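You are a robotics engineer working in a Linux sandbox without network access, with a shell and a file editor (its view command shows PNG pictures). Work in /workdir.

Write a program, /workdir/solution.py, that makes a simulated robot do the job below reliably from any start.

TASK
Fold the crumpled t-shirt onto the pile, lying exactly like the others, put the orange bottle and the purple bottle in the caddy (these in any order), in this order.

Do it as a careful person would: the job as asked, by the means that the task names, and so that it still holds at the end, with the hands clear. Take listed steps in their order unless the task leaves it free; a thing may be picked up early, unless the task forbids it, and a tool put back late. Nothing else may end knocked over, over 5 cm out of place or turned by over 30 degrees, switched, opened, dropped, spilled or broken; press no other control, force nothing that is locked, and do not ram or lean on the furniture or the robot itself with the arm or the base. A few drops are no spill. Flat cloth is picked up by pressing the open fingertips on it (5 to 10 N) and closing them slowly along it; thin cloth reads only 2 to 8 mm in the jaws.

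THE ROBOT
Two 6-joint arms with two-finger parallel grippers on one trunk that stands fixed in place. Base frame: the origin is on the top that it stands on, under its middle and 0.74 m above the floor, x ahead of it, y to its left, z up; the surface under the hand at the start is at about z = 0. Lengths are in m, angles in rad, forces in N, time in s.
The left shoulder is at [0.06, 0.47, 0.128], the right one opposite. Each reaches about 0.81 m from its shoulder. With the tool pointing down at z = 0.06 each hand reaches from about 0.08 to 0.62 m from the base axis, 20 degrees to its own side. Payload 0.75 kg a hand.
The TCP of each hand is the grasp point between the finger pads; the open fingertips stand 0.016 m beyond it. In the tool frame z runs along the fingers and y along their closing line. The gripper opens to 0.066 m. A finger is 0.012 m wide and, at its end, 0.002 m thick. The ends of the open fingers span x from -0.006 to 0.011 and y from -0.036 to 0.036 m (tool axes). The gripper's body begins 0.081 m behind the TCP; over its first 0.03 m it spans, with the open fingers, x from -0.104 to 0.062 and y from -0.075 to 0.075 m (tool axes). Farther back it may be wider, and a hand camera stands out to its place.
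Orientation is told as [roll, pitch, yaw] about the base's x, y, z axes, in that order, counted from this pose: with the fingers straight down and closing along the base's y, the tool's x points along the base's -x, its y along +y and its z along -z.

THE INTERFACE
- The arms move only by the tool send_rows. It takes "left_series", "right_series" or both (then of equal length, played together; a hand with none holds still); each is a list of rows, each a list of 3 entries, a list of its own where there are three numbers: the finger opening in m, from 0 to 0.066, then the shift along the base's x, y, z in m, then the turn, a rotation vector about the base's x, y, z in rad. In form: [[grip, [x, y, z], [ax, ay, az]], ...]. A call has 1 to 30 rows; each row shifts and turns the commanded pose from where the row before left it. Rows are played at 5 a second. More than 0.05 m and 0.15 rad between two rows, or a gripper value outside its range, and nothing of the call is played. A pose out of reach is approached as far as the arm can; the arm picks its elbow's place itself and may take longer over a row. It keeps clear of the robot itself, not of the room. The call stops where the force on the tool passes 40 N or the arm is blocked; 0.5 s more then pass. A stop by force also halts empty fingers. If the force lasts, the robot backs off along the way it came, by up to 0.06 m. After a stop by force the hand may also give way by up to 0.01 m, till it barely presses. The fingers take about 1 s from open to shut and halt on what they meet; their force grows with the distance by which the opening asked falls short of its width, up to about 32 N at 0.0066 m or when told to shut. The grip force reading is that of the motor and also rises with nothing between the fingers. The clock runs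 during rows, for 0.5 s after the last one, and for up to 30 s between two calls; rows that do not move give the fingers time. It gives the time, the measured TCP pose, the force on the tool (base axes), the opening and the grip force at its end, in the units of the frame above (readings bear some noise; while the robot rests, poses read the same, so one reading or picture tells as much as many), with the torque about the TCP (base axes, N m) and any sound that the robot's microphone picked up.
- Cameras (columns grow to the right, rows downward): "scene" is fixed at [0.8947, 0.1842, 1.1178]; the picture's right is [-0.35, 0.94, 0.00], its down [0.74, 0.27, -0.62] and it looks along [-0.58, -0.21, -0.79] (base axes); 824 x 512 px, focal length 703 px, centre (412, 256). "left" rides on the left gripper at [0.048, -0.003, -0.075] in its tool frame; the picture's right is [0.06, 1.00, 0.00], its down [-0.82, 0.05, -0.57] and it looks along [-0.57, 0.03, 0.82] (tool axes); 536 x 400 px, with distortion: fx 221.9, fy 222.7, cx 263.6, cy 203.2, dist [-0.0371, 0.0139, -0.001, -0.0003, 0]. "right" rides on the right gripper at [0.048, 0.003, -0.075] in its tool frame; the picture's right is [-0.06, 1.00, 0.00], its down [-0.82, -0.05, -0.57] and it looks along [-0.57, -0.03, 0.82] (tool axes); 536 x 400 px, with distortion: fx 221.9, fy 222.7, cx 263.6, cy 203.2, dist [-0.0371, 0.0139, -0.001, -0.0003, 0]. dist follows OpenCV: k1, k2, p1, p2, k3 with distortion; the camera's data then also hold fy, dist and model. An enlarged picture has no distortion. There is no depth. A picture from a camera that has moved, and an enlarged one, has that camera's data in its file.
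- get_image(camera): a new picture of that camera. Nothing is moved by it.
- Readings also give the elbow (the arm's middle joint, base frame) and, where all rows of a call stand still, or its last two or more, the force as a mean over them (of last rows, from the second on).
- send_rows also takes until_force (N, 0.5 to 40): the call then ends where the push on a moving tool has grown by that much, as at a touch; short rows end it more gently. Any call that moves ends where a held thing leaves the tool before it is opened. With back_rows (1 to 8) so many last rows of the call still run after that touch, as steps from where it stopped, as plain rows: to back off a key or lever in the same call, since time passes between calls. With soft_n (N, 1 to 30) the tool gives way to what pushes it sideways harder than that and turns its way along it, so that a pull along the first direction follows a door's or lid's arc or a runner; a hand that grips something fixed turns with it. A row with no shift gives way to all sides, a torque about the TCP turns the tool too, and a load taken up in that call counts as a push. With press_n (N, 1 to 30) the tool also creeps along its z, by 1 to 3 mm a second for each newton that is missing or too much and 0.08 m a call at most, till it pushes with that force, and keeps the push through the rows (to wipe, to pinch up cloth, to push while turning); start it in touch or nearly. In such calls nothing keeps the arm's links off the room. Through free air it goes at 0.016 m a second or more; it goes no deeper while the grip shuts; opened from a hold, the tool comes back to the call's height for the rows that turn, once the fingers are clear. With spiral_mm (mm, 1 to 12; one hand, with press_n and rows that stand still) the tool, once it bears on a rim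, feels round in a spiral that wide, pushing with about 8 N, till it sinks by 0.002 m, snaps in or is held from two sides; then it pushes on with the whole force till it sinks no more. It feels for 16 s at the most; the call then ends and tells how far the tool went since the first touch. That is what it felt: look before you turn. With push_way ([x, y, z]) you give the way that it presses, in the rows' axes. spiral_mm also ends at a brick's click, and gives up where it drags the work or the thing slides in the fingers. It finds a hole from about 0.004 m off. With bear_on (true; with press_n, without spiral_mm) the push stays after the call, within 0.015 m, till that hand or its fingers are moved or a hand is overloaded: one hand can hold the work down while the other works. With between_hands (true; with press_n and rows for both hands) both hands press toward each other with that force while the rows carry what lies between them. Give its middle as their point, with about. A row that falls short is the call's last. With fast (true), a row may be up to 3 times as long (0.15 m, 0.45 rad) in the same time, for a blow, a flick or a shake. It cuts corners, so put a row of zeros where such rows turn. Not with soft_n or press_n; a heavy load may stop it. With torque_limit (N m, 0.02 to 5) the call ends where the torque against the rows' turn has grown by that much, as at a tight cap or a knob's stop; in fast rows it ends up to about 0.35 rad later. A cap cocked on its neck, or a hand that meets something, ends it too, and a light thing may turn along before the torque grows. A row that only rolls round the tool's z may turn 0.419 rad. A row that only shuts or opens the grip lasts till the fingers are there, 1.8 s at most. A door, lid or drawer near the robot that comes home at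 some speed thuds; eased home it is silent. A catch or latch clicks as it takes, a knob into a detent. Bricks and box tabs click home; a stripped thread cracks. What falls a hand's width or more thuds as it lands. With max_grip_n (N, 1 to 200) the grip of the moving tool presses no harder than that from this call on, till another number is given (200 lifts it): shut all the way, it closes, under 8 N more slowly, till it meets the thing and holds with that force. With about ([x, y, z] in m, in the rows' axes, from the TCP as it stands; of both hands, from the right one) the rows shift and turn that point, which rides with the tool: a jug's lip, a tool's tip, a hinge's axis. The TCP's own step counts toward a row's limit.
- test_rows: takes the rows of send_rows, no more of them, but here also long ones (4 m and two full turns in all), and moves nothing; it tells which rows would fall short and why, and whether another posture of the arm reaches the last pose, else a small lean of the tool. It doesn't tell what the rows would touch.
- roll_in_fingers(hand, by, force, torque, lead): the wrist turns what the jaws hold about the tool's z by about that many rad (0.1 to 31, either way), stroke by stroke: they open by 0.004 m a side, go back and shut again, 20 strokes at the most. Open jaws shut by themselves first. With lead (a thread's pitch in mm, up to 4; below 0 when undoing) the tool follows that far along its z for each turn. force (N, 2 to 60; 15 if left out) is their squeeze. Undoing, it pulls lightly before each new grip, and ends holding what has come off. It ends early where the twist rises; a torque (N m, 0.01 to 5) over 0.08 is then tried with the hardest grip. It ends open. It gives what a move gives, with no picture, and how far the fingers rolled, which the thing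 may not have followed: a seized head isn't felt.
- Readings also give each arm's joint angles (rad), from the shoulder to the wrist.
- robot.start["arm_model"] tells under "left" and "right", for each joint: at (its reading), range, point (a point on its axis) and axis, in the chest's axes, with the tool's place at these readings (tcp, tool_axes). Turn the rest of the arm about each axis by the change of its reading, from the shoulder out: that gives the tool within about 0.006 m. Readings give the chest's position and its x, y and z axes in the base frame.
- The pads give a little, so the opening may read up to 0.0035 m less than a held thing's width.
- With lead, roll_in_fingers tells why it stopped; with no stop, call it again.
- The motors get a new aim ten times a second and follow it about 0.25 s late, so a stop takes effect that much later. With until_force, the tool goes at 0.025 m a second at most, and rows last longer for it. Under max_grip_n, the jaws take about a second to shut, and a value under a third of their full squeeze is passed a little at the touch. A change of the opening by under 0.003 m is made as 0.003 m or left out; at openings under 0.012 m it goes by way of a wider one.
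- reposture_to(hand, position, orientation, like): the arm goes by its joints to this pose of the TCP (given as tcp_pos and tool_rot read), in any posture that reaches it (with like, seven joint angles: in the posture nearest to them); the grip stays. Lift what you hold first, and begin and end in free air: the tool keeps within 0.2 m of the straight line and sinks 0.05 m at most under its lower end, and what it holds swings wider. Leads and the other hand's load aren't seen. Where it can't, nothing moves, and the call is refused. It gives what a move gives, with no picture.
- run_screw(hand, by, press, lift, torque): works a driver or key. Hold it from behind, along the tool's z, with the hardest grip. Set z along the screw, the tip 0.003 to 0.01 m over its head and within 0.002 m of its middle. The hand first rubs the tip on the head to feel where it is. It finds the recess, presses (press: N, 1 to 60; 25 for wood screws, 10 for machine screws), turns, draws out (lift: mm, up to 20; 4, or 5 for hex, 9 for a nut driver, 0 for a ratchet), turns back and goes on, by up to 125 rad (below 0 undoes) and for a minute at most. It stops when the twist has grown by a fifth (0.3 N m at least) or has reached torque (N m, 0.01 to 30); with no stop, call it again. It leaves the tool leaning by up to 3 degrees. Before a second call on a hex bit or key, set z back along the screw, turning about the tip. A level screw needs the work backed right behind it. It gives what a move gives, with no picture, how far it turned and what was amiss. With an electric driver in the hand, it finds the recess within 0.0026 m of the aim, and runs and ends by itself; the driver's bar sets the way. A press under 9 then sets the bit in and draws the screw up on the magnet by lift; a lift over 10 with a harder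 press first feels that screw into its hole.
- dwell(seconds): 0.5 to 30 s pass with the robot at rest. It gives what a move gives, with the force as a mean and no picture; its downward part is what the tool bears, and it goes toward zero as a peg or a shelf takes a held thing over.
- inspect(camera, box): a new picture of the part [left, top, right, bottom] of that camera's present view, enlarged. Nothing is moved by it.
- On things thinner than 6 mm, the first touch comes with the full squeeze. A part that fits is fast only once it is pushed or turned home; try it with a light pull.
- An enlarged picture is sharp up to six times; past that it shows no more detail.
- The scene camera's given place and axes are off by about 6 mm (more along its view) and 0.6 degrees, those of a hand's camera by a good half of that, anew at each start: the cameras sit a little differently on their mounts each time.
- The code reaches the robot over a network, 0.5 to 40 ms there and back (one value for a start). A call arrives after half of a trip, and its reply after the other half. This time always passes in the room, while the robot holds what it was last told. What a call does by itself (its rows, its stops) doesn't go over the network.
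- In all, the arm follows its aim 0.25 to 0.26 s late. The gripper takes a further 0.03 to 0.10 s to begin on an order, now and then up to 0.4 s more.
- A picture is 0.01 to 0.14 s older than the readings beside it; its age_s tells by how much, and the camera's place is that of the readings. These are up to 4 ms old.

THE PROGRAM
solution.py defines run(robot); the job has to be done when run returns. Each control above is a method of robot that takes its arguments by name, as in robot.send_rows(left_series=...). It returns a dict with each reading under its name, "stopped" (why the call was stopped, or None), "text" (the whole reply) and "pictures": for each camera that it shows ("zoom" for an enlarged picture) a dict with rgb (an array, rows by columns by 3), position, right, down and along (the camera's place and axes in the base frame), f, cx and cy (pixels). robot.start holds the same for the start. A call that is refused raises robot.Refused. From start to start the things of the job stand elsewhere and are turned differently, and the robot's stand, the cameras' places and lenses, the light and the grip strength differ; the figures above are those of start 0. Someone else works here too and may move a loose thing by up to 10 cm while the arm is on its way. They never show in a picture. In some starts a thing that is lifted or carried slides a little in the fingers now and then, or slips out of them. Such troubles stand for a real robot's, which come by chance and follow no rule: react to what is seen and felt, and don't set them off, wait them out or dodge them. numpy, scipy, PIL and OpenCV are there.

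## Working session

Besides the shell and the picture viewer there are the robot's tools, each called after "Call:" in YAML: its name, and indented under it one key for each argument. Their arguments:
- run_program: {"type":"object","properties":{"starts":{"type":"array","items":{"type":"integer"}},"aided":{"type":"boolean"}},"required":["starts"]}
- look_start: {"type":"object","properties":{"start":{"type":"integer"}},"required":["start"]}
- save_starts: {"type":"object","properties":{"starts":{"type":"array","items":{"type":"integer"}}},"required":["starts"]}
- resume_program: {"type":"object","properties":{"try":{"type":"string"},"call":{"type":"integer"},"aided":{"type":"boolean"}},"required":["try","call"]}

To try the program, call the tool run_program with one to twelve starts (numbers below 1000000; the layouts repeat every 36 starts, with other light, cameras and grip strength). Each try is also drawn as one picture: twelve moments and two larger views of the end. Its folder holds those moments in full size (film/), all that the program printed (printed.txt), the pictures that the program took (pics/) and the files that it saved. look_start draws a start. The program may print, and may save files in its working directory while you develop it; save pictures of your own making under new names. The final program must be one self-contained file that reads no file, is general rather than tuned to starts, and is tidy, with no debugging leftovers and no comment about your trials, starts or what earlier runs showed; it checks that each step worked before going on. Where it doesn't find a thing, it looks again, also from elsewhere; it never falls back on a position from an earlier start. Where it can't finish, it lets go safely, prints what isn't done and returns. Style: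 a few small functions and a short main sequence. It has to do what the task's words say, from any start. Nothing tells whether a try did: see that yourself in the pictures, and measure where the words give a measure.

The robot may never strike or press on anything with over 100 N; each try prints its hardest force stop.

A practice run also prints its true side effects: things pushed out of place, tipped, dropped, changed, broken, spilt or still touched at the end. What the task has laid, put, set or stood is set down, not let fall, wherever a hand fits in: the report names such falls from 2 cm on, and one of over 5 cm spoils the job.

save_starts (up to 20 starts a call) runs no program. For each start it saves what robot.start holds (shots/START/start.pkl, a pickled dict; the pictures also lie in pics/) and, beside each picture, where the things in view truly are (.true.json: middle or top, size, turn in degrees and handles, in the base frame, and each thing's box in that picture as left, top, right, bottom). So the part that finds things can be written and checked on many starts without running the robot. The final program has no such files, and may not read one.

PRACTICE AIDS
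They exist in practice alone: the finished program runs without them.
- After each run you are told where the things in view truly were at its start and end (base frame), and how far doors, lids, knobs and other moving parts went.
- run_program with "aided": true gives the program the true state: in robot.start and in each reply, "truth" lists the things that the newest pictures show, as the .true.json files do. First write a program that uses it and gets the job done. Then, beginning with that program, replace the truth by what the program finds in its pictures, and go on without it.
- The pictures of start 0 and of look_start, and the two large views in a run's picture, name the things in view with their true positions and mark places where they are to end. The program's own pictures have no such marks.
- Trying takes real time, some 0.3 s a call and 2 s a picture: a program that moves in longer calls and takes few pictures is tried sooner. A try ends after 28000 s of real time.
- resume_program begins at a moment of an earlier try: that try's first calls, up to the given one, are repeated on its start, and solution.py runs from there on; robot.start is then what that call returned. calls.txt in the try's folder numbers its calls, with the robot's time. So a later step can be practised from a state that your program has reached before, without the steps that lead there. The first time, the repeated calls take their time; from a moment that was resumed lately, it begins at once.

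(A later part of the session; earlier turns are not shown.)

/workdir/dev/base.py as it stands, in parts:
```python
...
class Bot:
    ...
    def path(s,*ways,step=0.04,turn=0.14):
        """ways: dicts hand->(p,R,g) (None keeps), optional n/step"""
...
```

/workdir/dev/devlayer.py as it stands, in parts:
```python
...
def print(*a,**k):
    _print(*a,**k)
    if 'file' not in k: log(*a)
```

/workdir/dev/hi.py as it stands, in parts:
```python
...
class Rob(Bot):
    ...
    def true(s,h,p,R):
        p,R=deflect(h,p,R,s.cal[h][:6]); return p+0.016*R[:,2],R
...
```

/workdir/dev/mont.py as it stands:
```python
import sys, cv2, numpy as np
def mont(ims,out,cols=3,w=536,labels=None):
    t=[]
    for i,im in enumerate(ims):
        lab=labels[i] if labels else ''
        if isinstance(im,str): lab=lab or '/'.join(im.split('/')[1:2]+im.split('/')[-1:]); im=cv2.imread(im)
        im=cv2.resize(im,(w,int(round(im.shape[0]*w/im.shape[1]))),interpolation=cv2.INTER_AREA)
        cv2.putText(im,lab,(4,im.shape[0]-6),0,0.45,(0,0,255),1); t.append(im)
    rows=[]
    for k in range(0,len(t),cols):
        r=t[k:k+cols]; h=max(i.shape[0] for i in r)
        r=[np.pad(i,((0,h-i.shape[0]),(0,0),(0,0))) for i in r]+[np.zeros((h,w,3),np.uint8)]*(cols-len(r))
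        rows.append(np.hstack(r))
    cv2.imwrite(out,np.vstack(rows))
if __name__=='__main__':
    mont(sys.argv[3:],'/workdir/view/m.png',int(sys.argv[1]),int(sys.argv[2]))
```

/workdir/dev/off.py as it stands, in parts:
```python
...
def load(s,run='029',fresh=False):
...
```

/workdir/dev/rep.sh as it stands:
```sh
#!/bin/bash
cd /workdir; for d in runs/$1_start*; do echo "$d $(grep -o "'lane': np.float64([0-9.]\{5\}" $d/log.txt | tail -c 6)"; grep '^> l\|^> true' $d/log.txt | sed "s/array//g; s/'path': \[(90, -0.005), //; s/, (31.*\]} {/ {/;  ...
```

View /workdir/runs/062_start285/film.png

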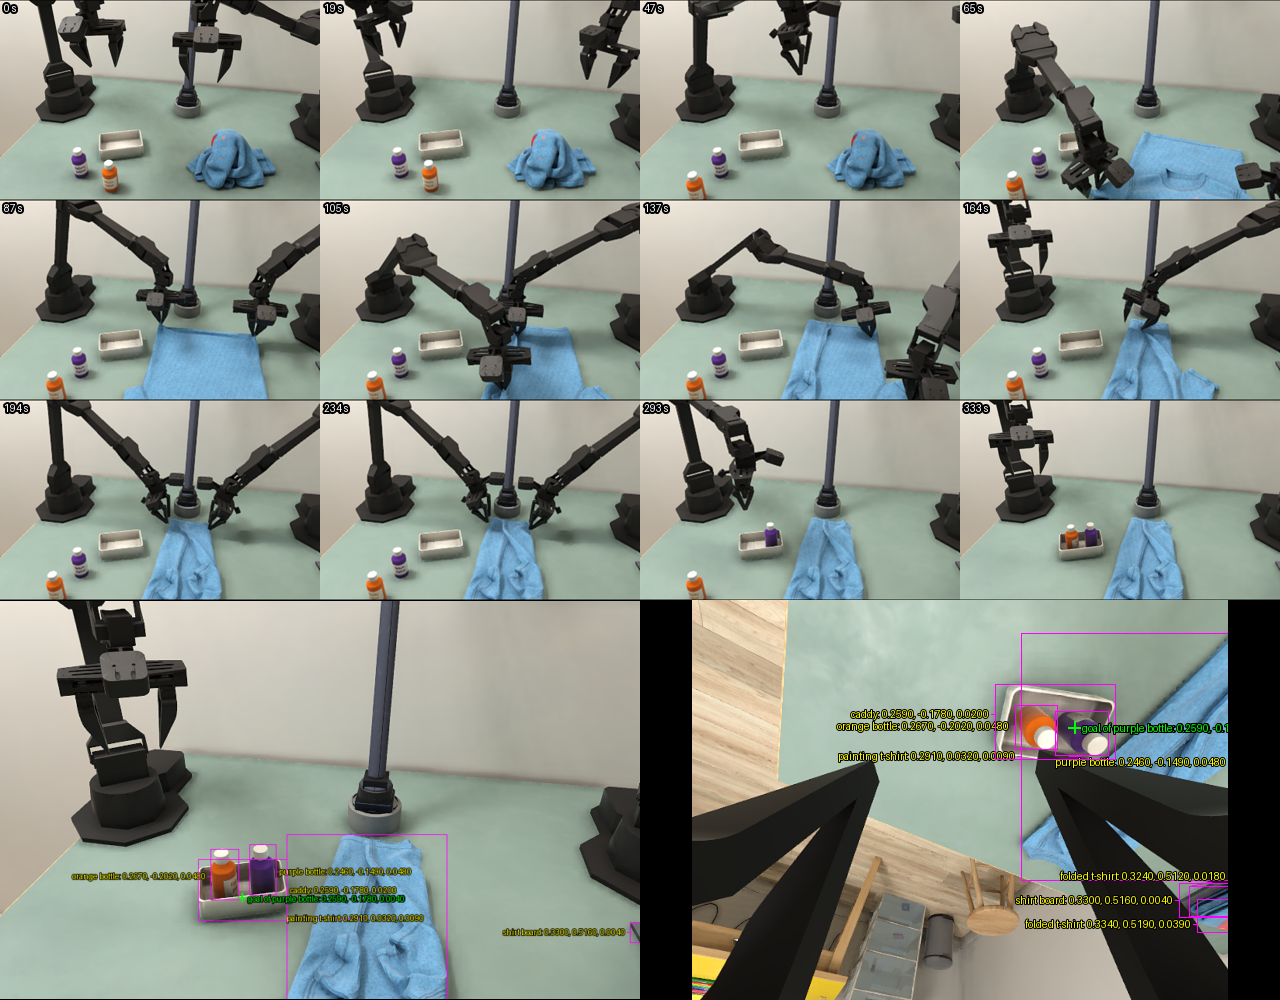

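View /workdir/runs/062_start266/film.png

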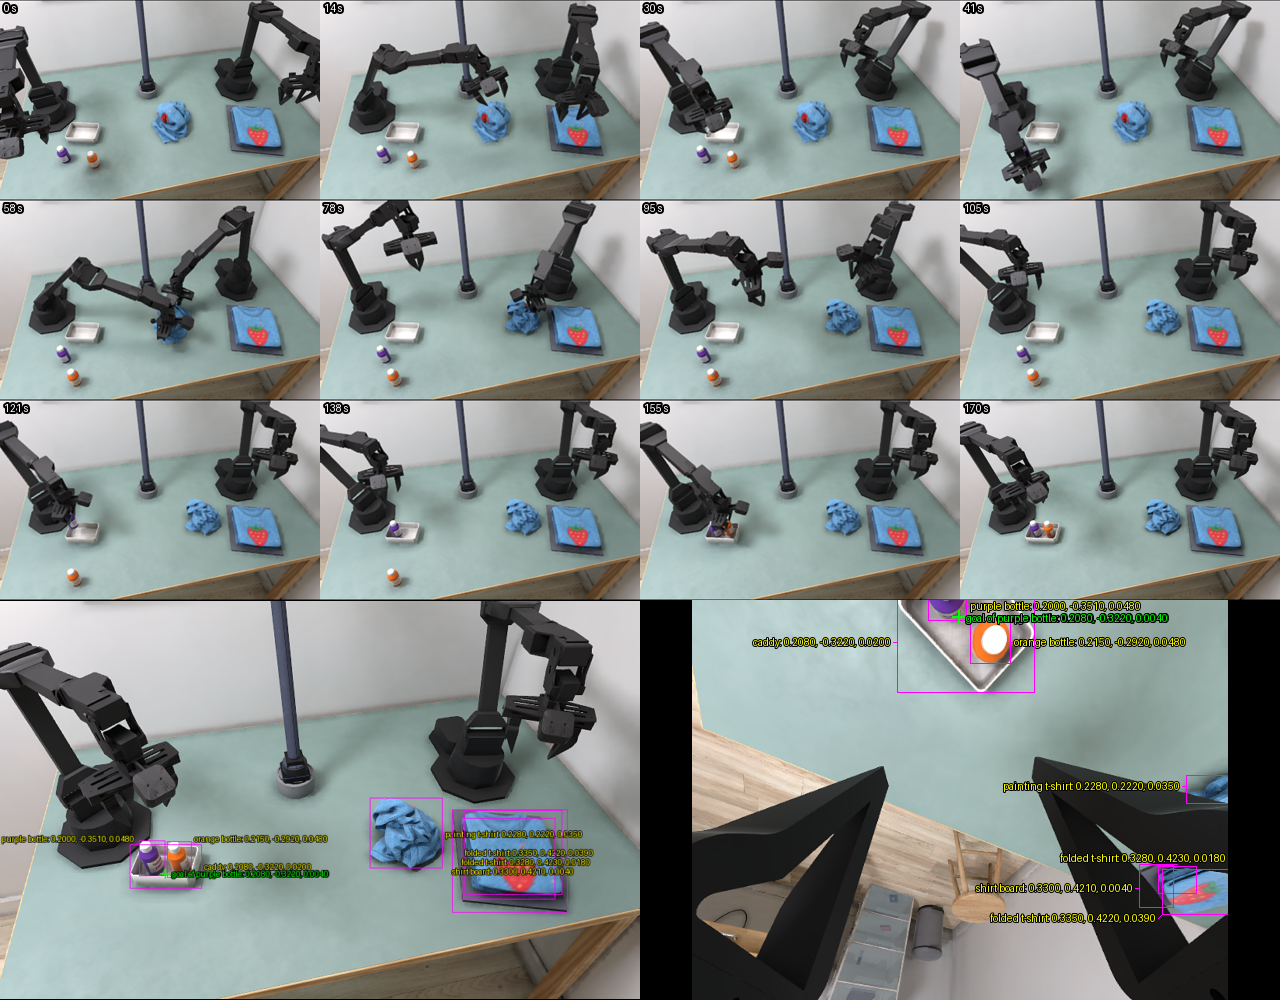

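View /workdir/runs/062_start269/film.png

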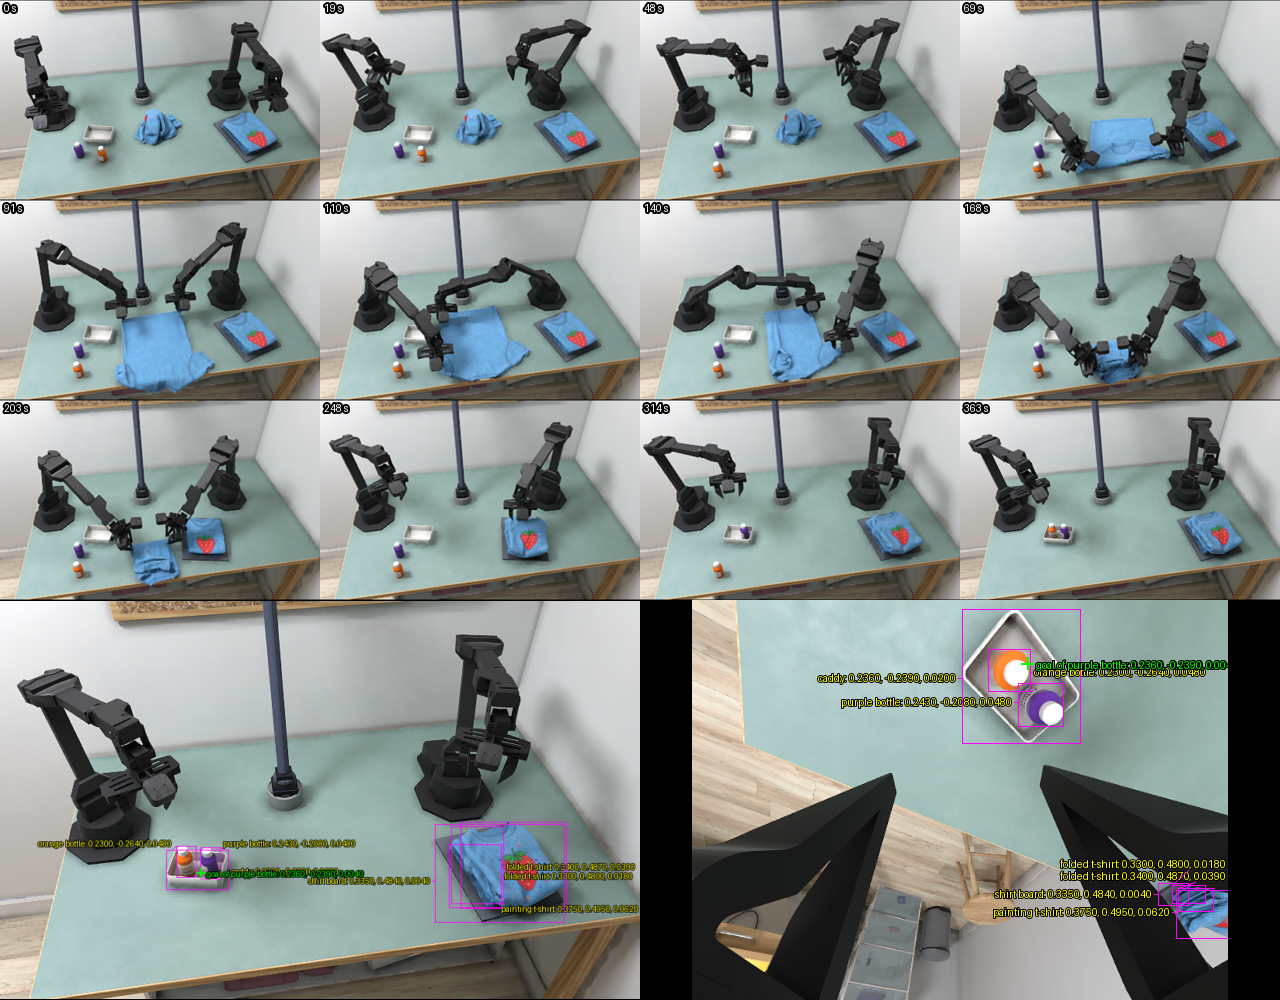

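```bash
cd /workdir && cat /tmp/pp.py; echo ------; cat /tmp/w.py; echo -----; cat dev/hm.py; echo ----; cat dev/hooks.py; echo -----; cat dev/full.py; cat mk2.sh; ls dev; head -20 runs/062_start269/calls.txt | cut -c1-200
```

```text
import glob,re,sys,numpy as np
exec(open('/workdir/dev/off.py').read())
for d in sorted(glob.glob(f'runs/{sys.argv[1]}_start*')):
    L=open(d+'/log.txt').read().split('\n'); num=lambda s:np.array(re.findall(r'-?\d+\.?\d*',s),float)
    for i,l in enumerate(L):
        if l.startswith('push '):
            a=num(l); b,p=a[:3],a[3:5]; nx=[x for x in L[i+1:] if x.startswith(('back','push','> lay'))]
            if not nx: continue
            act=num(nx[0])[2:5] if nx[0].startswith('> lay') else num(nx[0])[:3]
            hs=[' '.join(re.search(r'\| l (.*?) g',x).group(1).split()) for x in L[i-5:i] if 'push_board' in x]
            e=act-pushed(b,p)
            print(d[5:].replace('_start',' '),b[:2],int(b[2]),p[0],int(p[1]),'err',(e[:2]*1000).astype(int),int(e[2]),hs[1:-1])
    print('    home',[x for x in L if x.startswith('back')][-1:])
------
import glob,re,numpy as np,os
exec(open('/workdir/dev/off.py').read())
num=lambda s:np.array(re.findall(r'-?\d+\.?\d*(?:e-?\d+)?',s),float)
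rows=[]
for d in sorted(glob.glob(f'runs/{sys.argv[1]}_start*')):
    L=open(d+'/log.txt').read().split('\n')
    E=sorted(glob.glob(d+'/edge*.npy'))
    if len(E)!=7: print(d,len(E)); continue
    e=[np.load(x) for x in E]
    F=[l for l in L if l.startswith('fold ')]
    fr=[num(l) for l in F if l.startswith('fold right')]; fl=[num(l) for l in F if l.startswith('fold left')]
    def prof(edge,c,ang,levels=(0.08,0.14,0.2,0.28,0.36)):
        loc=(edge-c)@frame(ang); out=[]
        for lv in levels:
            y=loc[abs(-loc[:,0]-lv)<0.008,1]; out.append((y.min(),y.max()) if len(y) else (np.nan,np.nan))
        return np.array(out)*1000
    a=prof(e[3],fr[2][:2],fr[2][2]); b=prof(e[5],fl[2][:2],fl[2][2])
    co=[num(re.sub(r'^.*?\|','',l)) for l in L if 'fold_in.unroll' in l]
    print(d[5:].replace('_start',' '),'R out',int(fr[0][4]*1e3),int(fr[1][4]*1e3),'->',(-a[:,0]).astype(int),'L out',int(fl[0][4]*1e3),int(fl[1][4]*1e3),'W',(b[:,1]-b[:,0]).astype(int),'r',(-b[:,0]).astype(int),'l',b[:,1].astype(int))
-----
exec(open('/workdir/dev/off.py').read())
def height(arms,cams,pile):
    zs=np.arange(0.0,0.115,0.002); cost=[]
    for z in zs:
        v=[from_above(arms,c,z)[0].astype(np.float32).mean(2) for c in cams]
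        v=[x-cv2.GaussianBlur(x,(0,0),3) for x in v]; G=lambda x:cv2.GaussianBlur(x,(0,0),3.5)
        cost.append(G(v[0]*v[1])/np.sqrt(G(v[0]**2)*G(v[1]**2)+1e-3))
    cost=np.array(cost); k=cost.argmax(0); return cv2.medianBlur(zs[k].astype(np.float32),5),cost.max(0)
def show(d):
    f=sorted(glob.glob(d+'/laid*.pkl'))[-1]; n=int(f[-7:-4]); cams,pile=pickle.load(open(f,'rb'))
    a=A(); a.__dict__.update(pickle.load(open(f'{d}/st/{n}.pkl','rb'))[0])
    h,c=height(a,cams,pile)
    u=np.stack(np.meshgrid(np.arange(-0.14,0.14,0.001),np.arange(-0.13,0.13,0.001),indexing='ij'),-1)
    p=((pile[:2]+u@frame(pile[2]).T-GRID[0,0])/CELL).astype(np.float32)
    H=cv2.remap(h,p[...,1],p[...,0],cv2.INTER_NEAREST); C=cv2.remap(c,p[...,1],p[...,0],cv2.INTER_NEAREST)
    im=cv2.applyColorMap(np.clip((H-0.05)/0.05*255,0,255).astype(np.uint8),cv2.COLORMAP_JET); im[C<0.45]=0
    inner=(abs(u[...,0])<0.09)&(abs(u[...,1])<0.07)&(C>0.45)
    print(d[5:],np.round(np.percentile(H[inner],[5,50,95])*1000),round(H[inner].std()*1000,1))
    out=f'{d}/hm.png'; cv2.imwrite(out,im); return out
if __name__=='__main__':
    fs=[show(d) for g in sys.argv[1:] for d in sorted(glob.glob(g)) if glob.glob(d+'/laid*.pkl')]
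    os.system('python3 dev/mont.py 4 330 '+' '.join(fs))
----
_so=shirt_outline
def shirt_outline(arms,*a,**k):
    global _gm
    e=_so(arms,*a,**k); spy=arms.robot; v=_gm
    m=np.zeros(GRID.shape[:2],np.uint8); cv2.fillPoly(m,[np.round((e-GRID[0,0])/CELL).astype(np.int32)[:,::-1]],1)
    dbg(f'top{spy.n:03d}.png',v.rgb,[m],[collar_of(e,spy.mem["scene"].brink if "scene" in spy.mem else 1)],box=(0.04,0.58,-0.24,0.36)); t=spy.thing(); np.save(f'edge{spy.n:03d}.npy',e)
    if t: log('   truth',t['own_corners'],'neck',t['neck'],'top',t['top_z'],'corners',t['corners'])
    return e
_g=garments
def garments(v):
    global _gm
    _gm=v; return _g(v)
def judge(spy):
    """truth: package corners in the frame of the pile's top shirt"""
    t=spy.thing(); p=[x for x in spy.truth or () if x['name']=='folded t-shirt']
    if t and p:
        p=max(p,key=lambda x:x['centre'][2]); F=frame(p['yaw']%180-90); c=np.array(p['centre'][:2])
        f=lambda q:np.round((np.array(q)[...,:2]-c)@F*1000).astype(int).tolist()
        log('> true corners',sorted(f(t['corners'])),'neck',f(t['neck']),'hem',[f(q)+[int(q[2]*1000)] for q in t['own_corners'][:2]],'top',t['top_z'],'open',t['lies_open'])

def laid(arms,cams,board):
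    spy=arms.robot; judge(spy); spy.inspect(camera='scene',box=[400,250,824,512]); pickle.dump((cams,board),open(f'laid{spy.n:03d}.pkl','wb'))
    dbg(f'laid{spy.n:03d}.png',Map(arms,cams,0.07).rgb,box=(board[0]-0.18,board[0]+0.18,board[1]-0.2,board[1]+0.2),k=3)
_sv=survey
def survey(arms):
    cams=_sv(arms); pickle.dump((cams,[arms.robot.truth]+[arms.robot.start.get('truth')]),open('views.pkl','wb')); return cams
_si=Scene.__init__
def _init(self,arms):
    _si(self,arms); import types; arms.robot.mem['scene']=types.SimpleNamespace(); arms.robot.mem['scene'].__dict__.update(self.__dict__); del arms.robot.mem['scene'].room
    log('>',{k:v for k,v in self.__dict__.items() if k!='room'})
Scene.__init__=_init
-----
_run=run; _ai=Arms.__init__
def _ainit(self,robot): _ai(self,robot); robot.arms=self
Arms.__init__=_ainit
def run(robot): _run(Spy(robot))
#!/bin/bash
cd /workdir; cat src/*.py dev/devlayer.py "$@" > solution.py; python3 -m py_compile solution.py && date
acts.py
ba.py
base.py
cal.py
caltest.py
calx.py
camerr.py
colstat.py
devlayer.py
e1.py
e10.py
e11.py
e12.py
e13.py
e14.py
e15.py
e16.py
e17.py
e18.py
e19.py
e2.py
e20.py
e21.py
e22.py
e23.py
e24.py
e25.py
e26.py
e27.py
e28.py
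e29.py
e3.py
e30.py
e31.py
e4.py
e40.py
e41.py
e44.py
e45.py
e46.py
e47.py
e49.py
e5.py
e6.py
e7.py
e8.py
e9.py
ed.py
full.py
hi.py
hm.py
hooks.py
lay.py
mont.py
noboth.py
off.py
off2.py
p2.py
p3.py
rep.sh
t1.py
t2.py
top.py
vis.py
1 0.9 s send_rows
2 2.7 s send_rows
3 2.7 s get_image
4 2.7 s get_image
5 4.6 s send_rows
6 4.6 s get_image
7 4.7 s get_image
8 7.6 s send_rows
9 7.6 s get_image
10 7.6 s get_image
11 9.3 s send_rows
12 9.4 s get_image
13 9.4 s get_image
14 11.3 s send_rows
15 11.3 s get_image
16 11.3 s get_image
17 13.3 s send_rows
18 13.3 s get_image
19 13.3 s get_image
20 16.6 s send_rows
```

```bash
cd /workdir && cat dev/devlayer.py; cat dev/off.py; for s in 269 287; do ls runs/062_start$s/pics/*left.png | tail -12 | tr '\n' ' '; echo; done; cat runs/062_start269/pics/$(ls runs/062_start269/pics | grep left.json | tail -1)
```

```text
import os, pickle, time
np.set_printoptions(precision=3, suppress=True, linewidth=170)
class Spy:
    """dev: logs every call and dumps the state for resuming"""
    def __init__(s,robot,n=0): s.r=robot; s.start=robot.start; s.Refused=robot.Refused; s.n=n; s.t0=time.time(); s.arms=None; s.truth=robot.start.get('truth'); s.tag=''; s.mem={}
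    def __getattr__(s,name):
        def call(**kw):
            r=getattr(s.r,name)(**kw); s.n+=1
            if 'truth' in r: s.truth=r['truth']
            a=s.arms
            if a and name in('send_rows','dwell'):
                a.reply=r; import sys; f=sys._getframe(2); o=f"[{s.n}] {f.f_back.f_code.co_name}.{f.f_code.co_name}:{f.f_lineno} t={r['time_s']} w={time.time()-s.t0:.0f}"
                for h in SIDE:
                    if h+'_series' in kw or name=='dwell': o+=f" | {h[0]} {np.round(a.tip(h)*1000).astype(int)} F{np.round(r[h+'_ft_force']).astype(int)} g{r[h+'_gripper_width']}"
                ex={k:v for k,v in r.items() if not(k.startswith(('left_','right_','chest')) or 'joints allow' in k or k in('text','pictures','truth','time_s')) and v is not None}
                log(o,ex or "")
            s.dump(); return r
        return call
    def dump(s):
        if s.arms:
            os.makedirs('st',exist_ok=True); d={k:v for k,v in s.arms.__dict__.items() if k!='robot'}; d['reply']={k:v for k,v in d['reply'].items() if k!='pictures'}
            pickle.dump((d,s.mem),open(f'st/{s.n}.pkl','wb'))
    def thing(s,name='painting t-shirt'): return next((t for t in s.truth or () if t['name']==name),None)
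    def shot(s,box=(230,200,600,500)):
        s.inspect(camera='scene',box=list(box)); t=s.thing()
        if t: log('   truth own',t['own_corners'],'neck',t['neck'],'top',t['top_z'],'corners',t['corners'])
def begin(robot,run=None,n=0):
    spy=Spy(robot,n); a=Arms(spy); spy.arms=a
    if run:
        d=pickle.load(open(f'/workdir/runs/{run}/st/{n}.pkl','rb'))
        a.__dict__.update(d[0]); spy.mem=d[1]; a.reply=robot.start if 'left_tcp_pos' in robot.start else a.reply
    return spy,a
def save(path,rgb): cv2.imwrite(path,np.ascontiguousarray(rgb[...,::-1]) if rgb.ndim==3 else rgb)
def grid(im,x0,y0,res,step=0.1):
    im=im.copy(); H,W=im.shape[:2]
    for x in np.arange(np.ceil(x0/step-1e-6)*step,x0+H*res,step):
        r=int(round((x-x0)/res)); im[min(r,H-1),::4]=(255,255,0); cv2.putText(im,f'{x:.2f}',(0,r-2),0,0.4,(255,255,0),1)
    for y in np.arange(np.ceil(y0/step-1e-6)*step,y0+W*res,step):
        c=int(round((y-y0)/res)); im[::4,min(c,W-1)]=(255,255,0); cv2.putText(im,f'{y:.2f}',(c+2,10),0,0.4,(255,255,0),1)
    return im
def dbg(name,rgb,masks=(),pts=(),box=(0.02,0.62,-0.26,0.38),k=2):
    x0,y0=GRID[0,0]; i0,i1=[int(round((x-x0)/CELL)) for x in box[:2]]; j0,j1=[int(round((y-y0)/CELL)) for y in box[2:]]
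    im=cv2.resize(np.ascontiguousarray(rgb[i0:i1,j0:j1]).astype(np.uint8),None,fx=k,fy=k,interpolation=cv2.INTER_CUBIC)
    px=lambda p:(int(round((p[1]-box[2])/CELL*k+(k-1)/2)),int(round((p[0]-box[0])/CELL*k+(k-1)/2)))
    im=grid(im,box[0],box[2],CELL/k,0.05 if k>1 else 0.1)
    for m in masks:
        if m.any():
            for p in outline(m)[::2]: cv2.circle(im,px(p),0,(255,0,255))
    for p in pts: cv2.circle(im,px(p),3,(255,0,0),-1)
    if name: save(name,im)
    return im
def log(*a):
    with open('log.txt','a') as f: print(*a,file=f)
_print=print
def print(*a,**k):
    _print(*a,**k)
    if 'file' not in k: log(*a)
import glob,sys,os,pickle,time
exec(''.join(open(f).read() for f in sorted(glob.glob('/workdir/src/*.py')))+open('/workdir/dev/devlayer.py').read())
sys.path.insert(0,'/workdir/dev'); from mont import mont
STARTS=[0,2,3,6,7,9,10,19,21,25,29,31]
class A: pass
def load(s,run='029',fresh=False):
    cams,truths=pickle.load(open(f'/workdir/runs/{run}_start{s}/views.pkl','rb')); a=A(); f=f'/tmp/cal{run}_{s}.pkl'
    if os.path.exists(f) and not fresh: a.errors,a.lens=pickle.load(open(f,'rb'))
    else:
        free={h:clear_of_fingers([c for c in cams if c['hand']==h]) for h in SIDE}
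        t=time.time(); a.errors=calibrate(cams,free); print(s,'cal time',round(time.time()-t,1))
        a.lens={h:dict(free=free[h]) for h in SIDE}
        for h in SIDE: a.lens[h]['tint']=table_tint(a,[c for c in cams if c['hand']==h])
        pickle.dump((a.errors,a.lens),open(f,'wb'))
    T={}
    for t in truths:
        for x in t: T.setdefault(x['name'],x)
    return a,cams,T
runs/062_start269/pics/129_left.png runs/062_start269/pics/133_left.png runs/062_start269/pics/143_left.png runs/062_start269/pics/146_left.png runs/062_start269/pics/151_left.png runs/062_start269/pics/153_left.png runs/062_start269/pics/161_left.png runs/062_start269/pics/163_left.png runs/062_start269/pics/185_left.png runs/062_start269/pics/187_left.png runs/062_start269/pics/197_left.png runs/062_start269/pics/200_left.png 
runs/062_start287/pics/129_left.png runs/062_start287/pics/132_left.png runs/062_start287/pics/143_left.png runs/062_start287/pics/146_left.png runs/062_start287/pics/150_left.png runs/062_start287/pics/153_left.png runs/062_start287/pics/161_left.png runs/062_start287/pics/163_left.png runs/062_start287/pics/185_left.png runs/062_start287/pics/187_left.png runs/062_start287/pics/196_left.png runs/062_start287/pics/199_left.png 
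{"position": [0.153, 0.5298, 0.4033], "right": [-0.1689, 0.9837, -0.0607], "down": [0.7945, 0.1724, 0.5824], "along": [0.5833, 0.0501, -0.8107], "f": 221.9, "cx": 263.6, "cy": 203.2, "fy": 222.7, "dist": [-0.0371, 0.0139, -0.001, -0.0003, 0], "model": "radial", "age_s": 0.027}
```

```bash
cd /workdir && cat > /tmp/post.py <<'EOF'
import sys,glob,re,cv2,numpy as np
sys.path.insert(0,'/workdir/dev'); from mont import mont
ims=[];labs=[]
for d in sorted(glob.glob(f'runs/{sys.argv[1]}_start*')):
    if len(sys.argv)>2 and d.split('start')[1] not in sys.argv[2:]: continue
    L=sorted(glob.glob(d+'/pics/*left.png'))
    n=[int(f.split('/')[-1][:3]) for f in L]
    # post-lay pair: follows the longest gap after the halving
    k=[i for i in range(1,len(n)) if n[i]-n[i-1]>=19 and n[i]>150]
    if not k: continue
    for f in L[k[-1]:k[-1]+2]:
        im=cv2.imread(f); ims.append(im[0:270,110:430]); labs.append(d.split('start')[1]+' '+f[-12:-9])
mont(ims,'view/m.png',4,400,labs)
EOF
python3 /tmp/post.py 062
```

```text
(no output)
```

View /workdir/view/m.png

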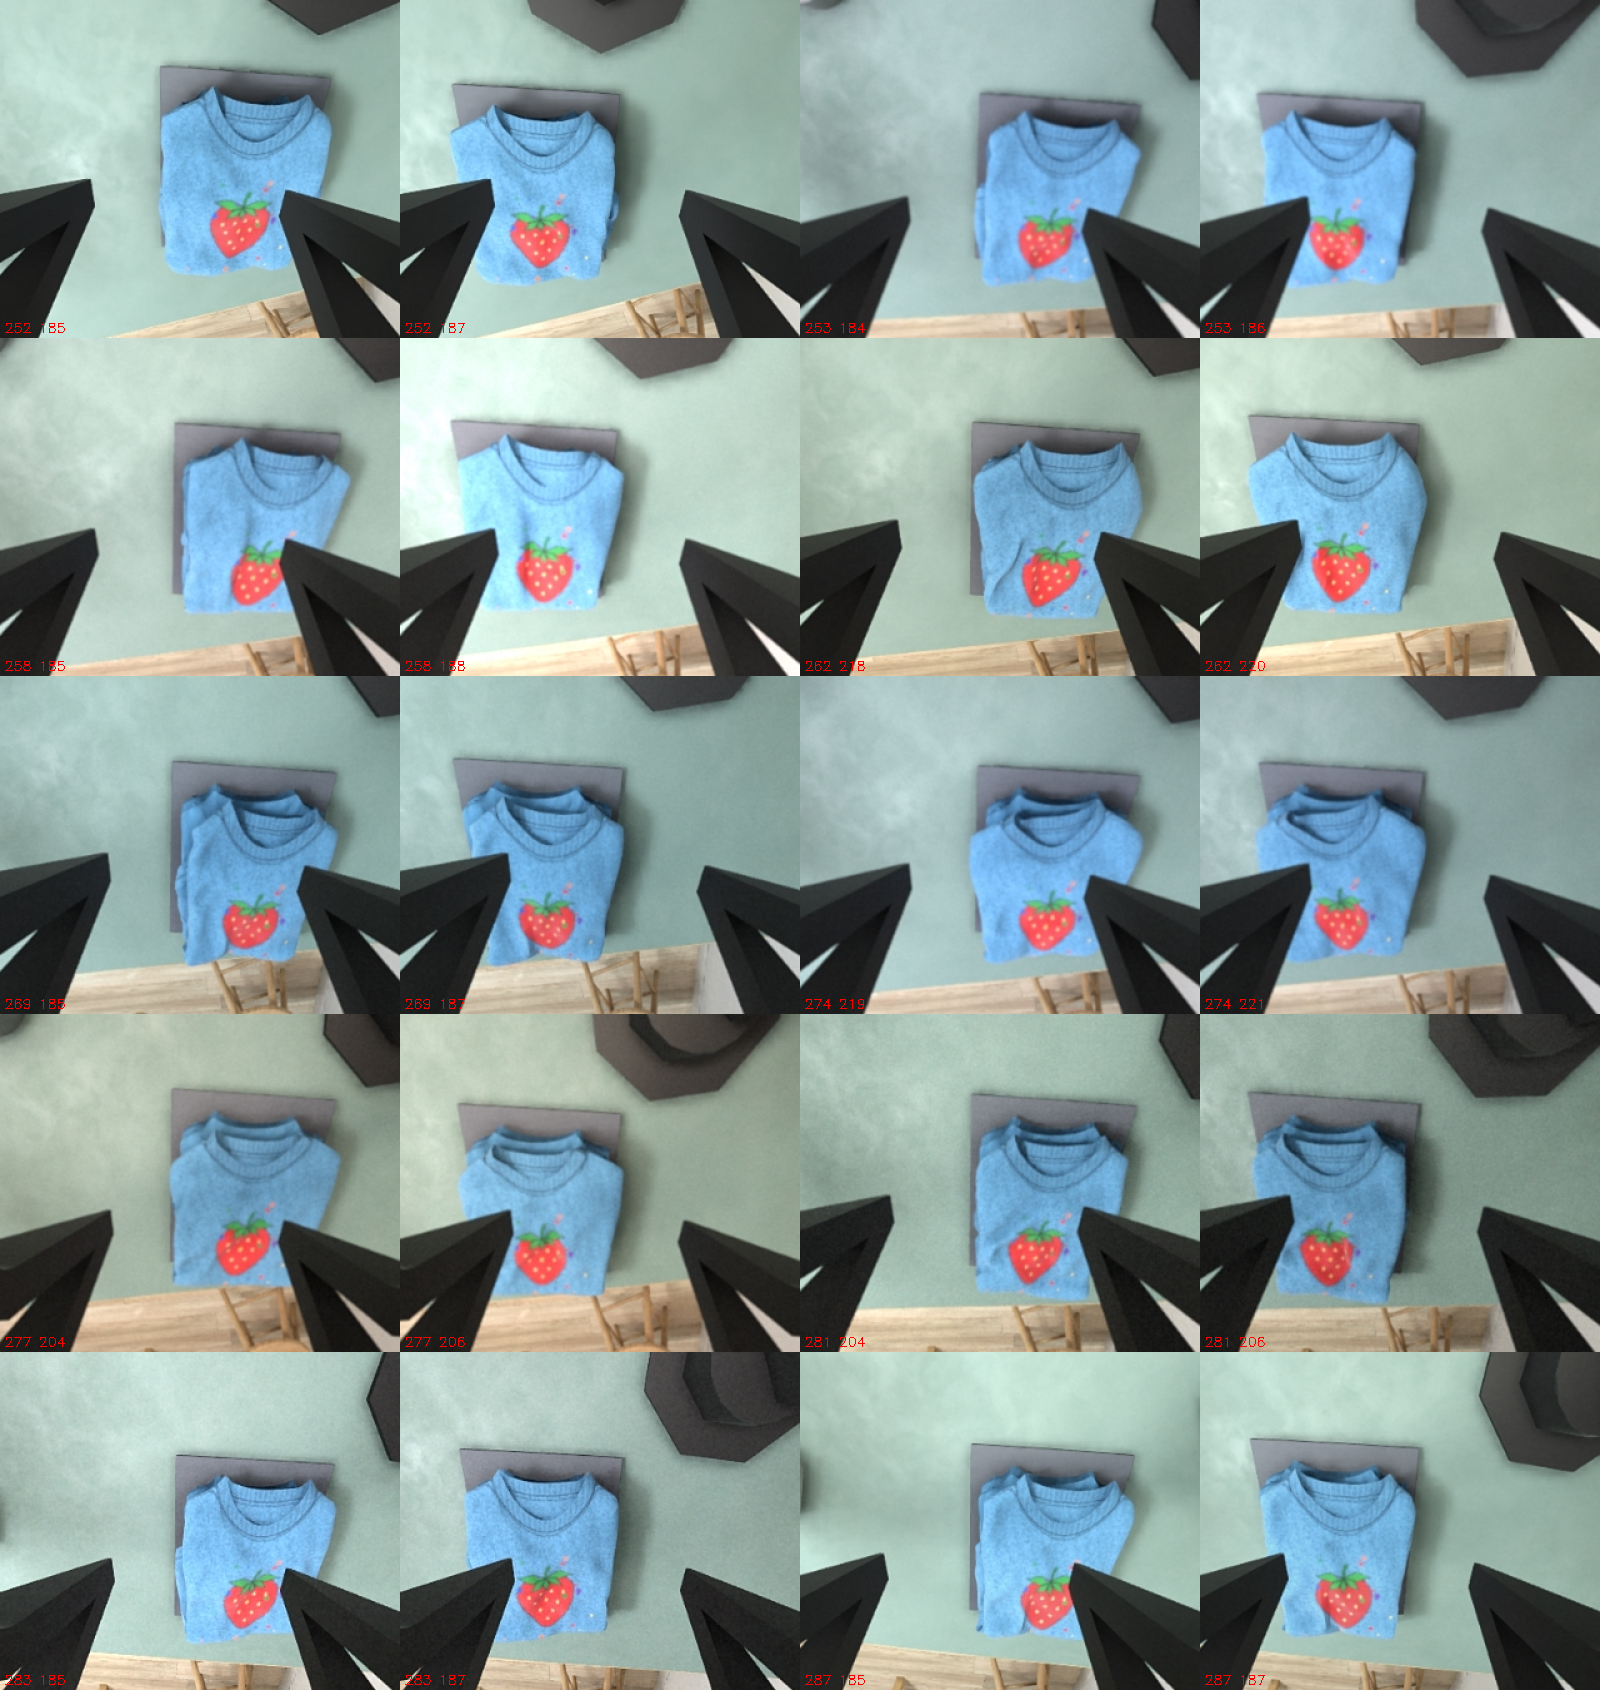

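```bash
cd /workdir && dev/rep.sh 053; python3 - <<'EOF'
import pickle,glob
d='runs/053_start213'
f=sorted(glob.glob(d+'/pics/*.true.json'))
print(len(f), f[-3:])
cams,truths=pickle.load(open(d+'/views.pkl','rb'))
for t in truths[0]: print(t)
EOF
```

```text
runs/053_start180 0.073
> lay 0 0.07400000000000008 [ 0.321 0.283 -15.461] [-0.112 -0.094 0.112 0.094] [0.072 0.002]
> true corners [[-87, 92], [-72, -93], [113, 91], [122, -83]] neck [-93, -7] hem [[-45, -63, 53], [-68, 54, 55]] top 0.09 open 0.29
> laid [ 0.001 -0.001 0.411] [-0.118 -0.099 0.133 0.1 ] [0.067 0.005]
runs/053_start184 
> lay 1 0.08200000000000009 [ 0.284 0.254 -11.963] [-0.111 -0.093 0.111 0.093] [0.071 0.002]
> true corners [[-87, 89], [-80, -87], [111, 83], [120, -91]] neck [-98, 1] hem [[-48, -56, 51], [-38, 45, 60]] top 0.09 open 0.29
> laid [ 0.002 -0.002 0.861] [-0.117 -0.093 0.126 0.1 ] [0.056 0.005]
runs/053_start187 
> lay 1 0.08400000000000009 [ 0.347 0.252 -13.5 ] [-0.112 -0.094 0.112 0.094] [0.072 0.002]
> true corners [[-86, 103], [-81, -104], [106, 90], [120, -90]] neck [-101, -5] hem [[-32, -68, 54], [-61, 46, 57]] top 0.094 open 0.32
> laid [ 0.001 -0.002 0.396] [-0.119 -0.107 0.135 0.107] [0.056 0.001]
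runs/053_start192 
> lay 0 0.08000000000000008 [ 0.291 0.281 -21.03 ] [-0.111 -0.092 0.111 0.092] [0.071 0.002]
> true corners [[-103, -92], [-88, 91], [103, 92], [108, -81]] neck [-117, 0] hem [[-48, -48, 53], [-54, 45, 56]] top 0.092 open 0.3
> laid [ 0.003 -0.004 0.357] [-0.121 -0.097 0.11 0.103] [ 0.04 -0. ]
runs/053_start197 
> lay 0 0.07400000000000008 [ 0.343 0.25 -13.943] [-0.112 -0.093 0.112 0.093] [0.072 0.002]
> true corners [[-95, 87], [-71, -88], [118, -80], [118, 78]] neck [-99, 5] hem [[-44, -40, 53], [-39, 41, 56]] top 0.094 open 0.28
> laid [ 0.001 -0.003 0.257] [-0.117 -0.092 0.132 0.096] [0.057 0.008]
runs/053_start199 
> lay 1 0.08300000000000009 [ 0.319 0.249 -12.161] [-0.112 -0.093 0.112 0.093] [0.072 0.003]
> true corners [[-92, -99], [-86, 107], [103, -95], [110, 91]] neck [-105, 9] hem [[-46, -57, 51], [-64, 54, 54]] top 0.087 open 0.31
> laid [ 0.003 -0.001 0.966] [-0.118 -0.106 0.115 0.108] [0.049 0.002]
runs/053_start205 
> lay 0 0.08600000000000009 [ 0.291 0.251 -11.673] [-0.111 -0.093 0.111 0.093] [0.071 0.001]
> true corners [[-86, 100], [-74, -102], [116, 91], [122, -100]] neck [-97, 5] hem [[-35, -71, 55], [-40, 69, 64]] top 0.091 open 0.32
> laid [ 0.003 -0.003 0.39 ] [-0.116 -0.104 0.134 0.102] [ 0.056 -0.002]
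runs/053_start209 
> lay 0 0.07100000000000008 [ 0.293 0.236 -8.931] [-0.111 -0.093 0.111 0.093] [0.071 0.002]
> true corners [[-92, 89], [-77, -92], [112, 81], [114, -90]] neck [-98, 1] hem [[-33, -50, 51], [-45, 35, 54]] top 0.091 open 0.28
> laid [ 0.002 -0.003 0.104] [-0.116 -0.094 0.129 0.097] [0.062 0.005]
runs/053_start211 0.072
> lay 0 0.07800000000000008 [ 0.279 0.249 -3.435] [-0.11 -0.092 0.11 0.092] [0.071 0.001]
> true corners [[-103, 90], [-80, -95], [101, 88], [121, -77]] neck [-111, -1] hem [[-45, -60, 52], [-65, 57, 51]] top 0.093 open 0.29
> laid [ 0.002 -0.004 -0.167] [-0.123 -0.099 0.127 0.096] [0.055 0.003]
runs/053_start213 0.077
> lay 0 0.07600000000000008 [ 0.319 0.282 -12.546] [-0.112 -0.093 0.112 0.093] [0.072 0.003]
> true corners [[-81, -108], [-77, 66], [102, 88], [118, -100]] neck [-97, -14] hem [[-46, -67, 60], [-50, 45, 51]] top 0.096 open 0.29
> laid [ 0.002 -0.003 0.017] [-0.117 -0.107 0.126 0.09 ] [ 0.056 -0.008]
runs/053_start215 0.059
> lay 0 0.07400000000000008 [0.297 0.282 1.777] [-0.11 -0.093 0.11 0.093] [0.073 0.001]
> true corners [[-123, -45], [-101, 99], [94, 83], [117, -71]] neck [-114, 9] hem [[-17, -60, 55], [-67, 24, 57]] top 0.101 open 0.29
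> laid [0.007 0. 3.36 ] [-0.123 -0.096 0.128 0.099] [0.048 0.015]
runs/053_start249 0.079
> lay 0 0.07800000000000008 [ 0.319 0.284 -12.814] [-0.113 -0.093 0.113 0.093] [0.072 0.002]
> true corners [[-82, -97], [-81, 85], [107, 82], [115, -93]] neck [-97, -9] hem [[-33, -65, 51], [-63, 44, 51]] top 0.1 open 0.29
> laid [ 0.001 -0.002 -0.061] [-0.117 -0.105 0.129 0.095] [ 0.059 -0.002]
0 []
{'name': 'painting t-shirt', 'centre': [0.276, 0.149, 0.032], 'corners': [[0.347, 0.061, 0.004], [0.282, 0.276, 0.009], [0.203, 0.231, 0.002], [0.299, 0.028, 0.003]], 'top_z': 0.111, 'own_corners': [[0.35, 0.119, 0.001], [0.28, 0.143, 0.001], [0.273, 0.26, 0.001], [0.293, 0.056, 0.001]], 'lies_open': 0.21, 'neck': [0.209, 0.205, 0.005]}
{'name': 'orange bottle', 'centre': [0.411, -0.157, 0.044], 'size': [0.038, 0.038, 0.088], 'yaw': 93.0, 'tilt': 0, 'foot_top_z': [0.0, 0.088]}
{'name': 'paint caddy', 'top': [0.259, -0.178, 0.004], 'size': [0.124, 0.079], 'yaw': 111.0}
{'name': 'purple bottle', 'centre': [0.379, -0.256, 0.044], 'size': [0.038, 0.038, 0.088], 'yaw': 118.0, 'tilt': 0, 'foot_top_z': [0.0, 0.088]}
{'name': 'caddy', 'centre': [0.259, -0.178, 0.02], 'size': [0.13, 0.085, 0.04], 'yaw': 111.0, 'tilt': 0, 'foot_top_z': [0.0, 0.04]}
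{'name': 'folded t-shirt', 'centre': [0.334, 0.519, 0.039], 'size': [0.189, 0.229, 0.021], 'yaw': 96.0, 'tilt': 0, 'foot_top_z': [0.029, 0.05]}
{'name': 'folded t-shirt', 'centre': [0.324, 0.512, 0.018], 'size': [0.189, 0.229, 0.021], 'yaw': 95.0, 'tilt': 0, 'foot_top_z': [0.006, 0.03]}
{'name': 'shirt board', 'centre': [0.33, 0.516, 0.004], 'size': [0.21, 0.26, 0.008], 'yaw': 96.0, 'tilt': 0, 'foot_top_z': [0.0, 0.008]}
```

```bash
cd /workdir && d=runs/062_start266; ls $d/pics/*.png | sed 's/.*\///' | tr '\n' ' ' | cut -c1-900; sed -n 48,75p $d/calls.txt | tr '\n' ';'; python3 dev/mont.py 2 700 $d/pics/05[0-9]_left.png $d/pics/05[0-9]_right.png $d/film/*0[45]*.png 2>&1 | tail -1; ls $d/film
```

```text
000_left.png 000_right.png 000_scene.png 003_left.png 004_right.png 006_left.png 007_right.png 010_left.png 011_right.png 013_left.png 014_right.png 016_left.png 017_right.png 020_left.png 021_right.png 023_left.png 024_right.png 027_left.png 028_right.png 031_right.png 033_right.png 046_right.png 048_right.png 051_left.png 052_right.png 066_left.png 067_right.png 069_left.png 070_right.png 074_left.png 075_right.png 078_left.png 079_right.png 083_left.png 084_right.png 087_left.png 088_right.png 090_left.png 091_right.png 093_left.png 094_right.png 101_right.png 103_right.png 106_right.png 108_right.png 115_right.png 122_right.png 124_right.png 126_right.png 128_right.png 131_right.png 133_right.png 135_right.png 137_right.png 144_right.png 151_right.png 154_right.png 156_right.png 158_right.png 
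48 58.4 s send_rows;49 62.0 s send_rows;50 63.5 s dwell;51 77.7 s send_rows;52 79.2 s send_rows;53 80.4 s send_rows;54 83.5 s send_rows;55 83.5 s get_image;56 83.6 s get_image;57 84.8 s send_rows;58 84.8 s get_image;59 84.8 s get_image;60 86.4 s dwell;61 87.1 s send_rows;62 88.3 s send_rows;63 88.3 s get_image;64 88.3 s get_image;65 89.5 s send_rows;66 89.5 s get_image;67 89.5 s get_image;68 91.1 s dwell;69 91.8 s send_rows;70 93.4 s send_rows;71 93.4 s get_image;72 93.4 s get_image;73 94.6 s send_rows;74 94.6 s get_image;75 94.6 s get_image;00_0s.png
01_14s.png
02_30s.png
03_41s.png
04_58s.png
05_78s.png
06_95s.png
07_105s.png
08_121s.png
09_138s.png
10_155s.png
11_170s.png
```

View /workdir/view/m.png

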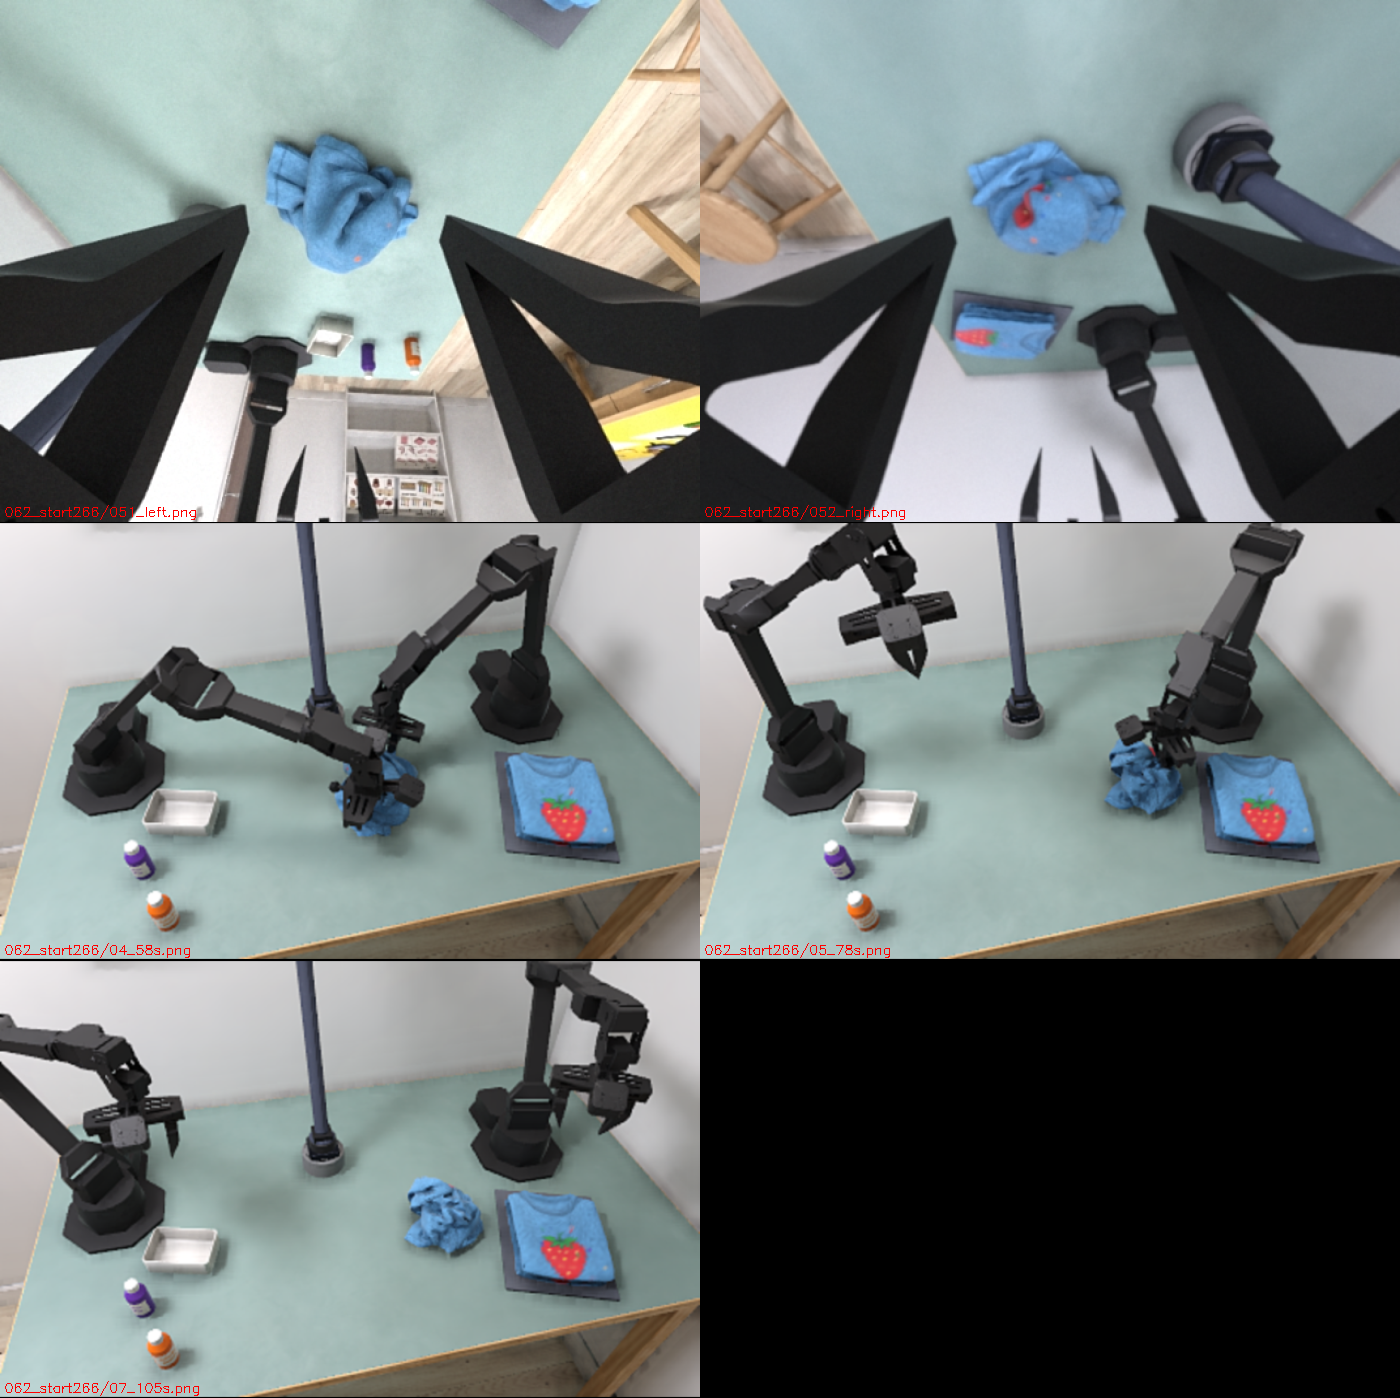

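```bash
cd /workdir && ./mk2.sh dev/hooks.py dev/full.py; grep -n 'log(\|laid(' src/*.py
```

```text
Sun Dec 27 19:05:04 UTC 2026
src/b_vision.py:92:    logs = np.log(rgb.astype(np.float32) + 8)
src/d_board.py:46:    log("push", board, push, pushed(board, push))
src/d_board.py:75:        log("back", scene.board, home)
src/e_bottles.py:53:        log("bottle", colour, guess, pose)
src/e_bottles.py:124:    log("below", table[inside].sum(), white[inside].sum())
src/f_shirt.py:131:        log("flat?", corners, collar, np.round(side, 3), round(hem, 3))
src/f_shirt.py:146:        log("fold", which, hand, collar, bearing(axes[:, 0]), level, out)
src/g_job.py:47:    log("> lay", half, pile, bounds(model, pile).ravel(), (model_print - pile[:2]) @ frame(pile[2]))
src/g_job.py:53:    laid(arms, cameras, pile)
src/g_job.py:55:    log("> laid", scene.board - pile, bounds(edge, pile).ravel(), (its_print - pile[:2]) @ frame(pile[2]))
```

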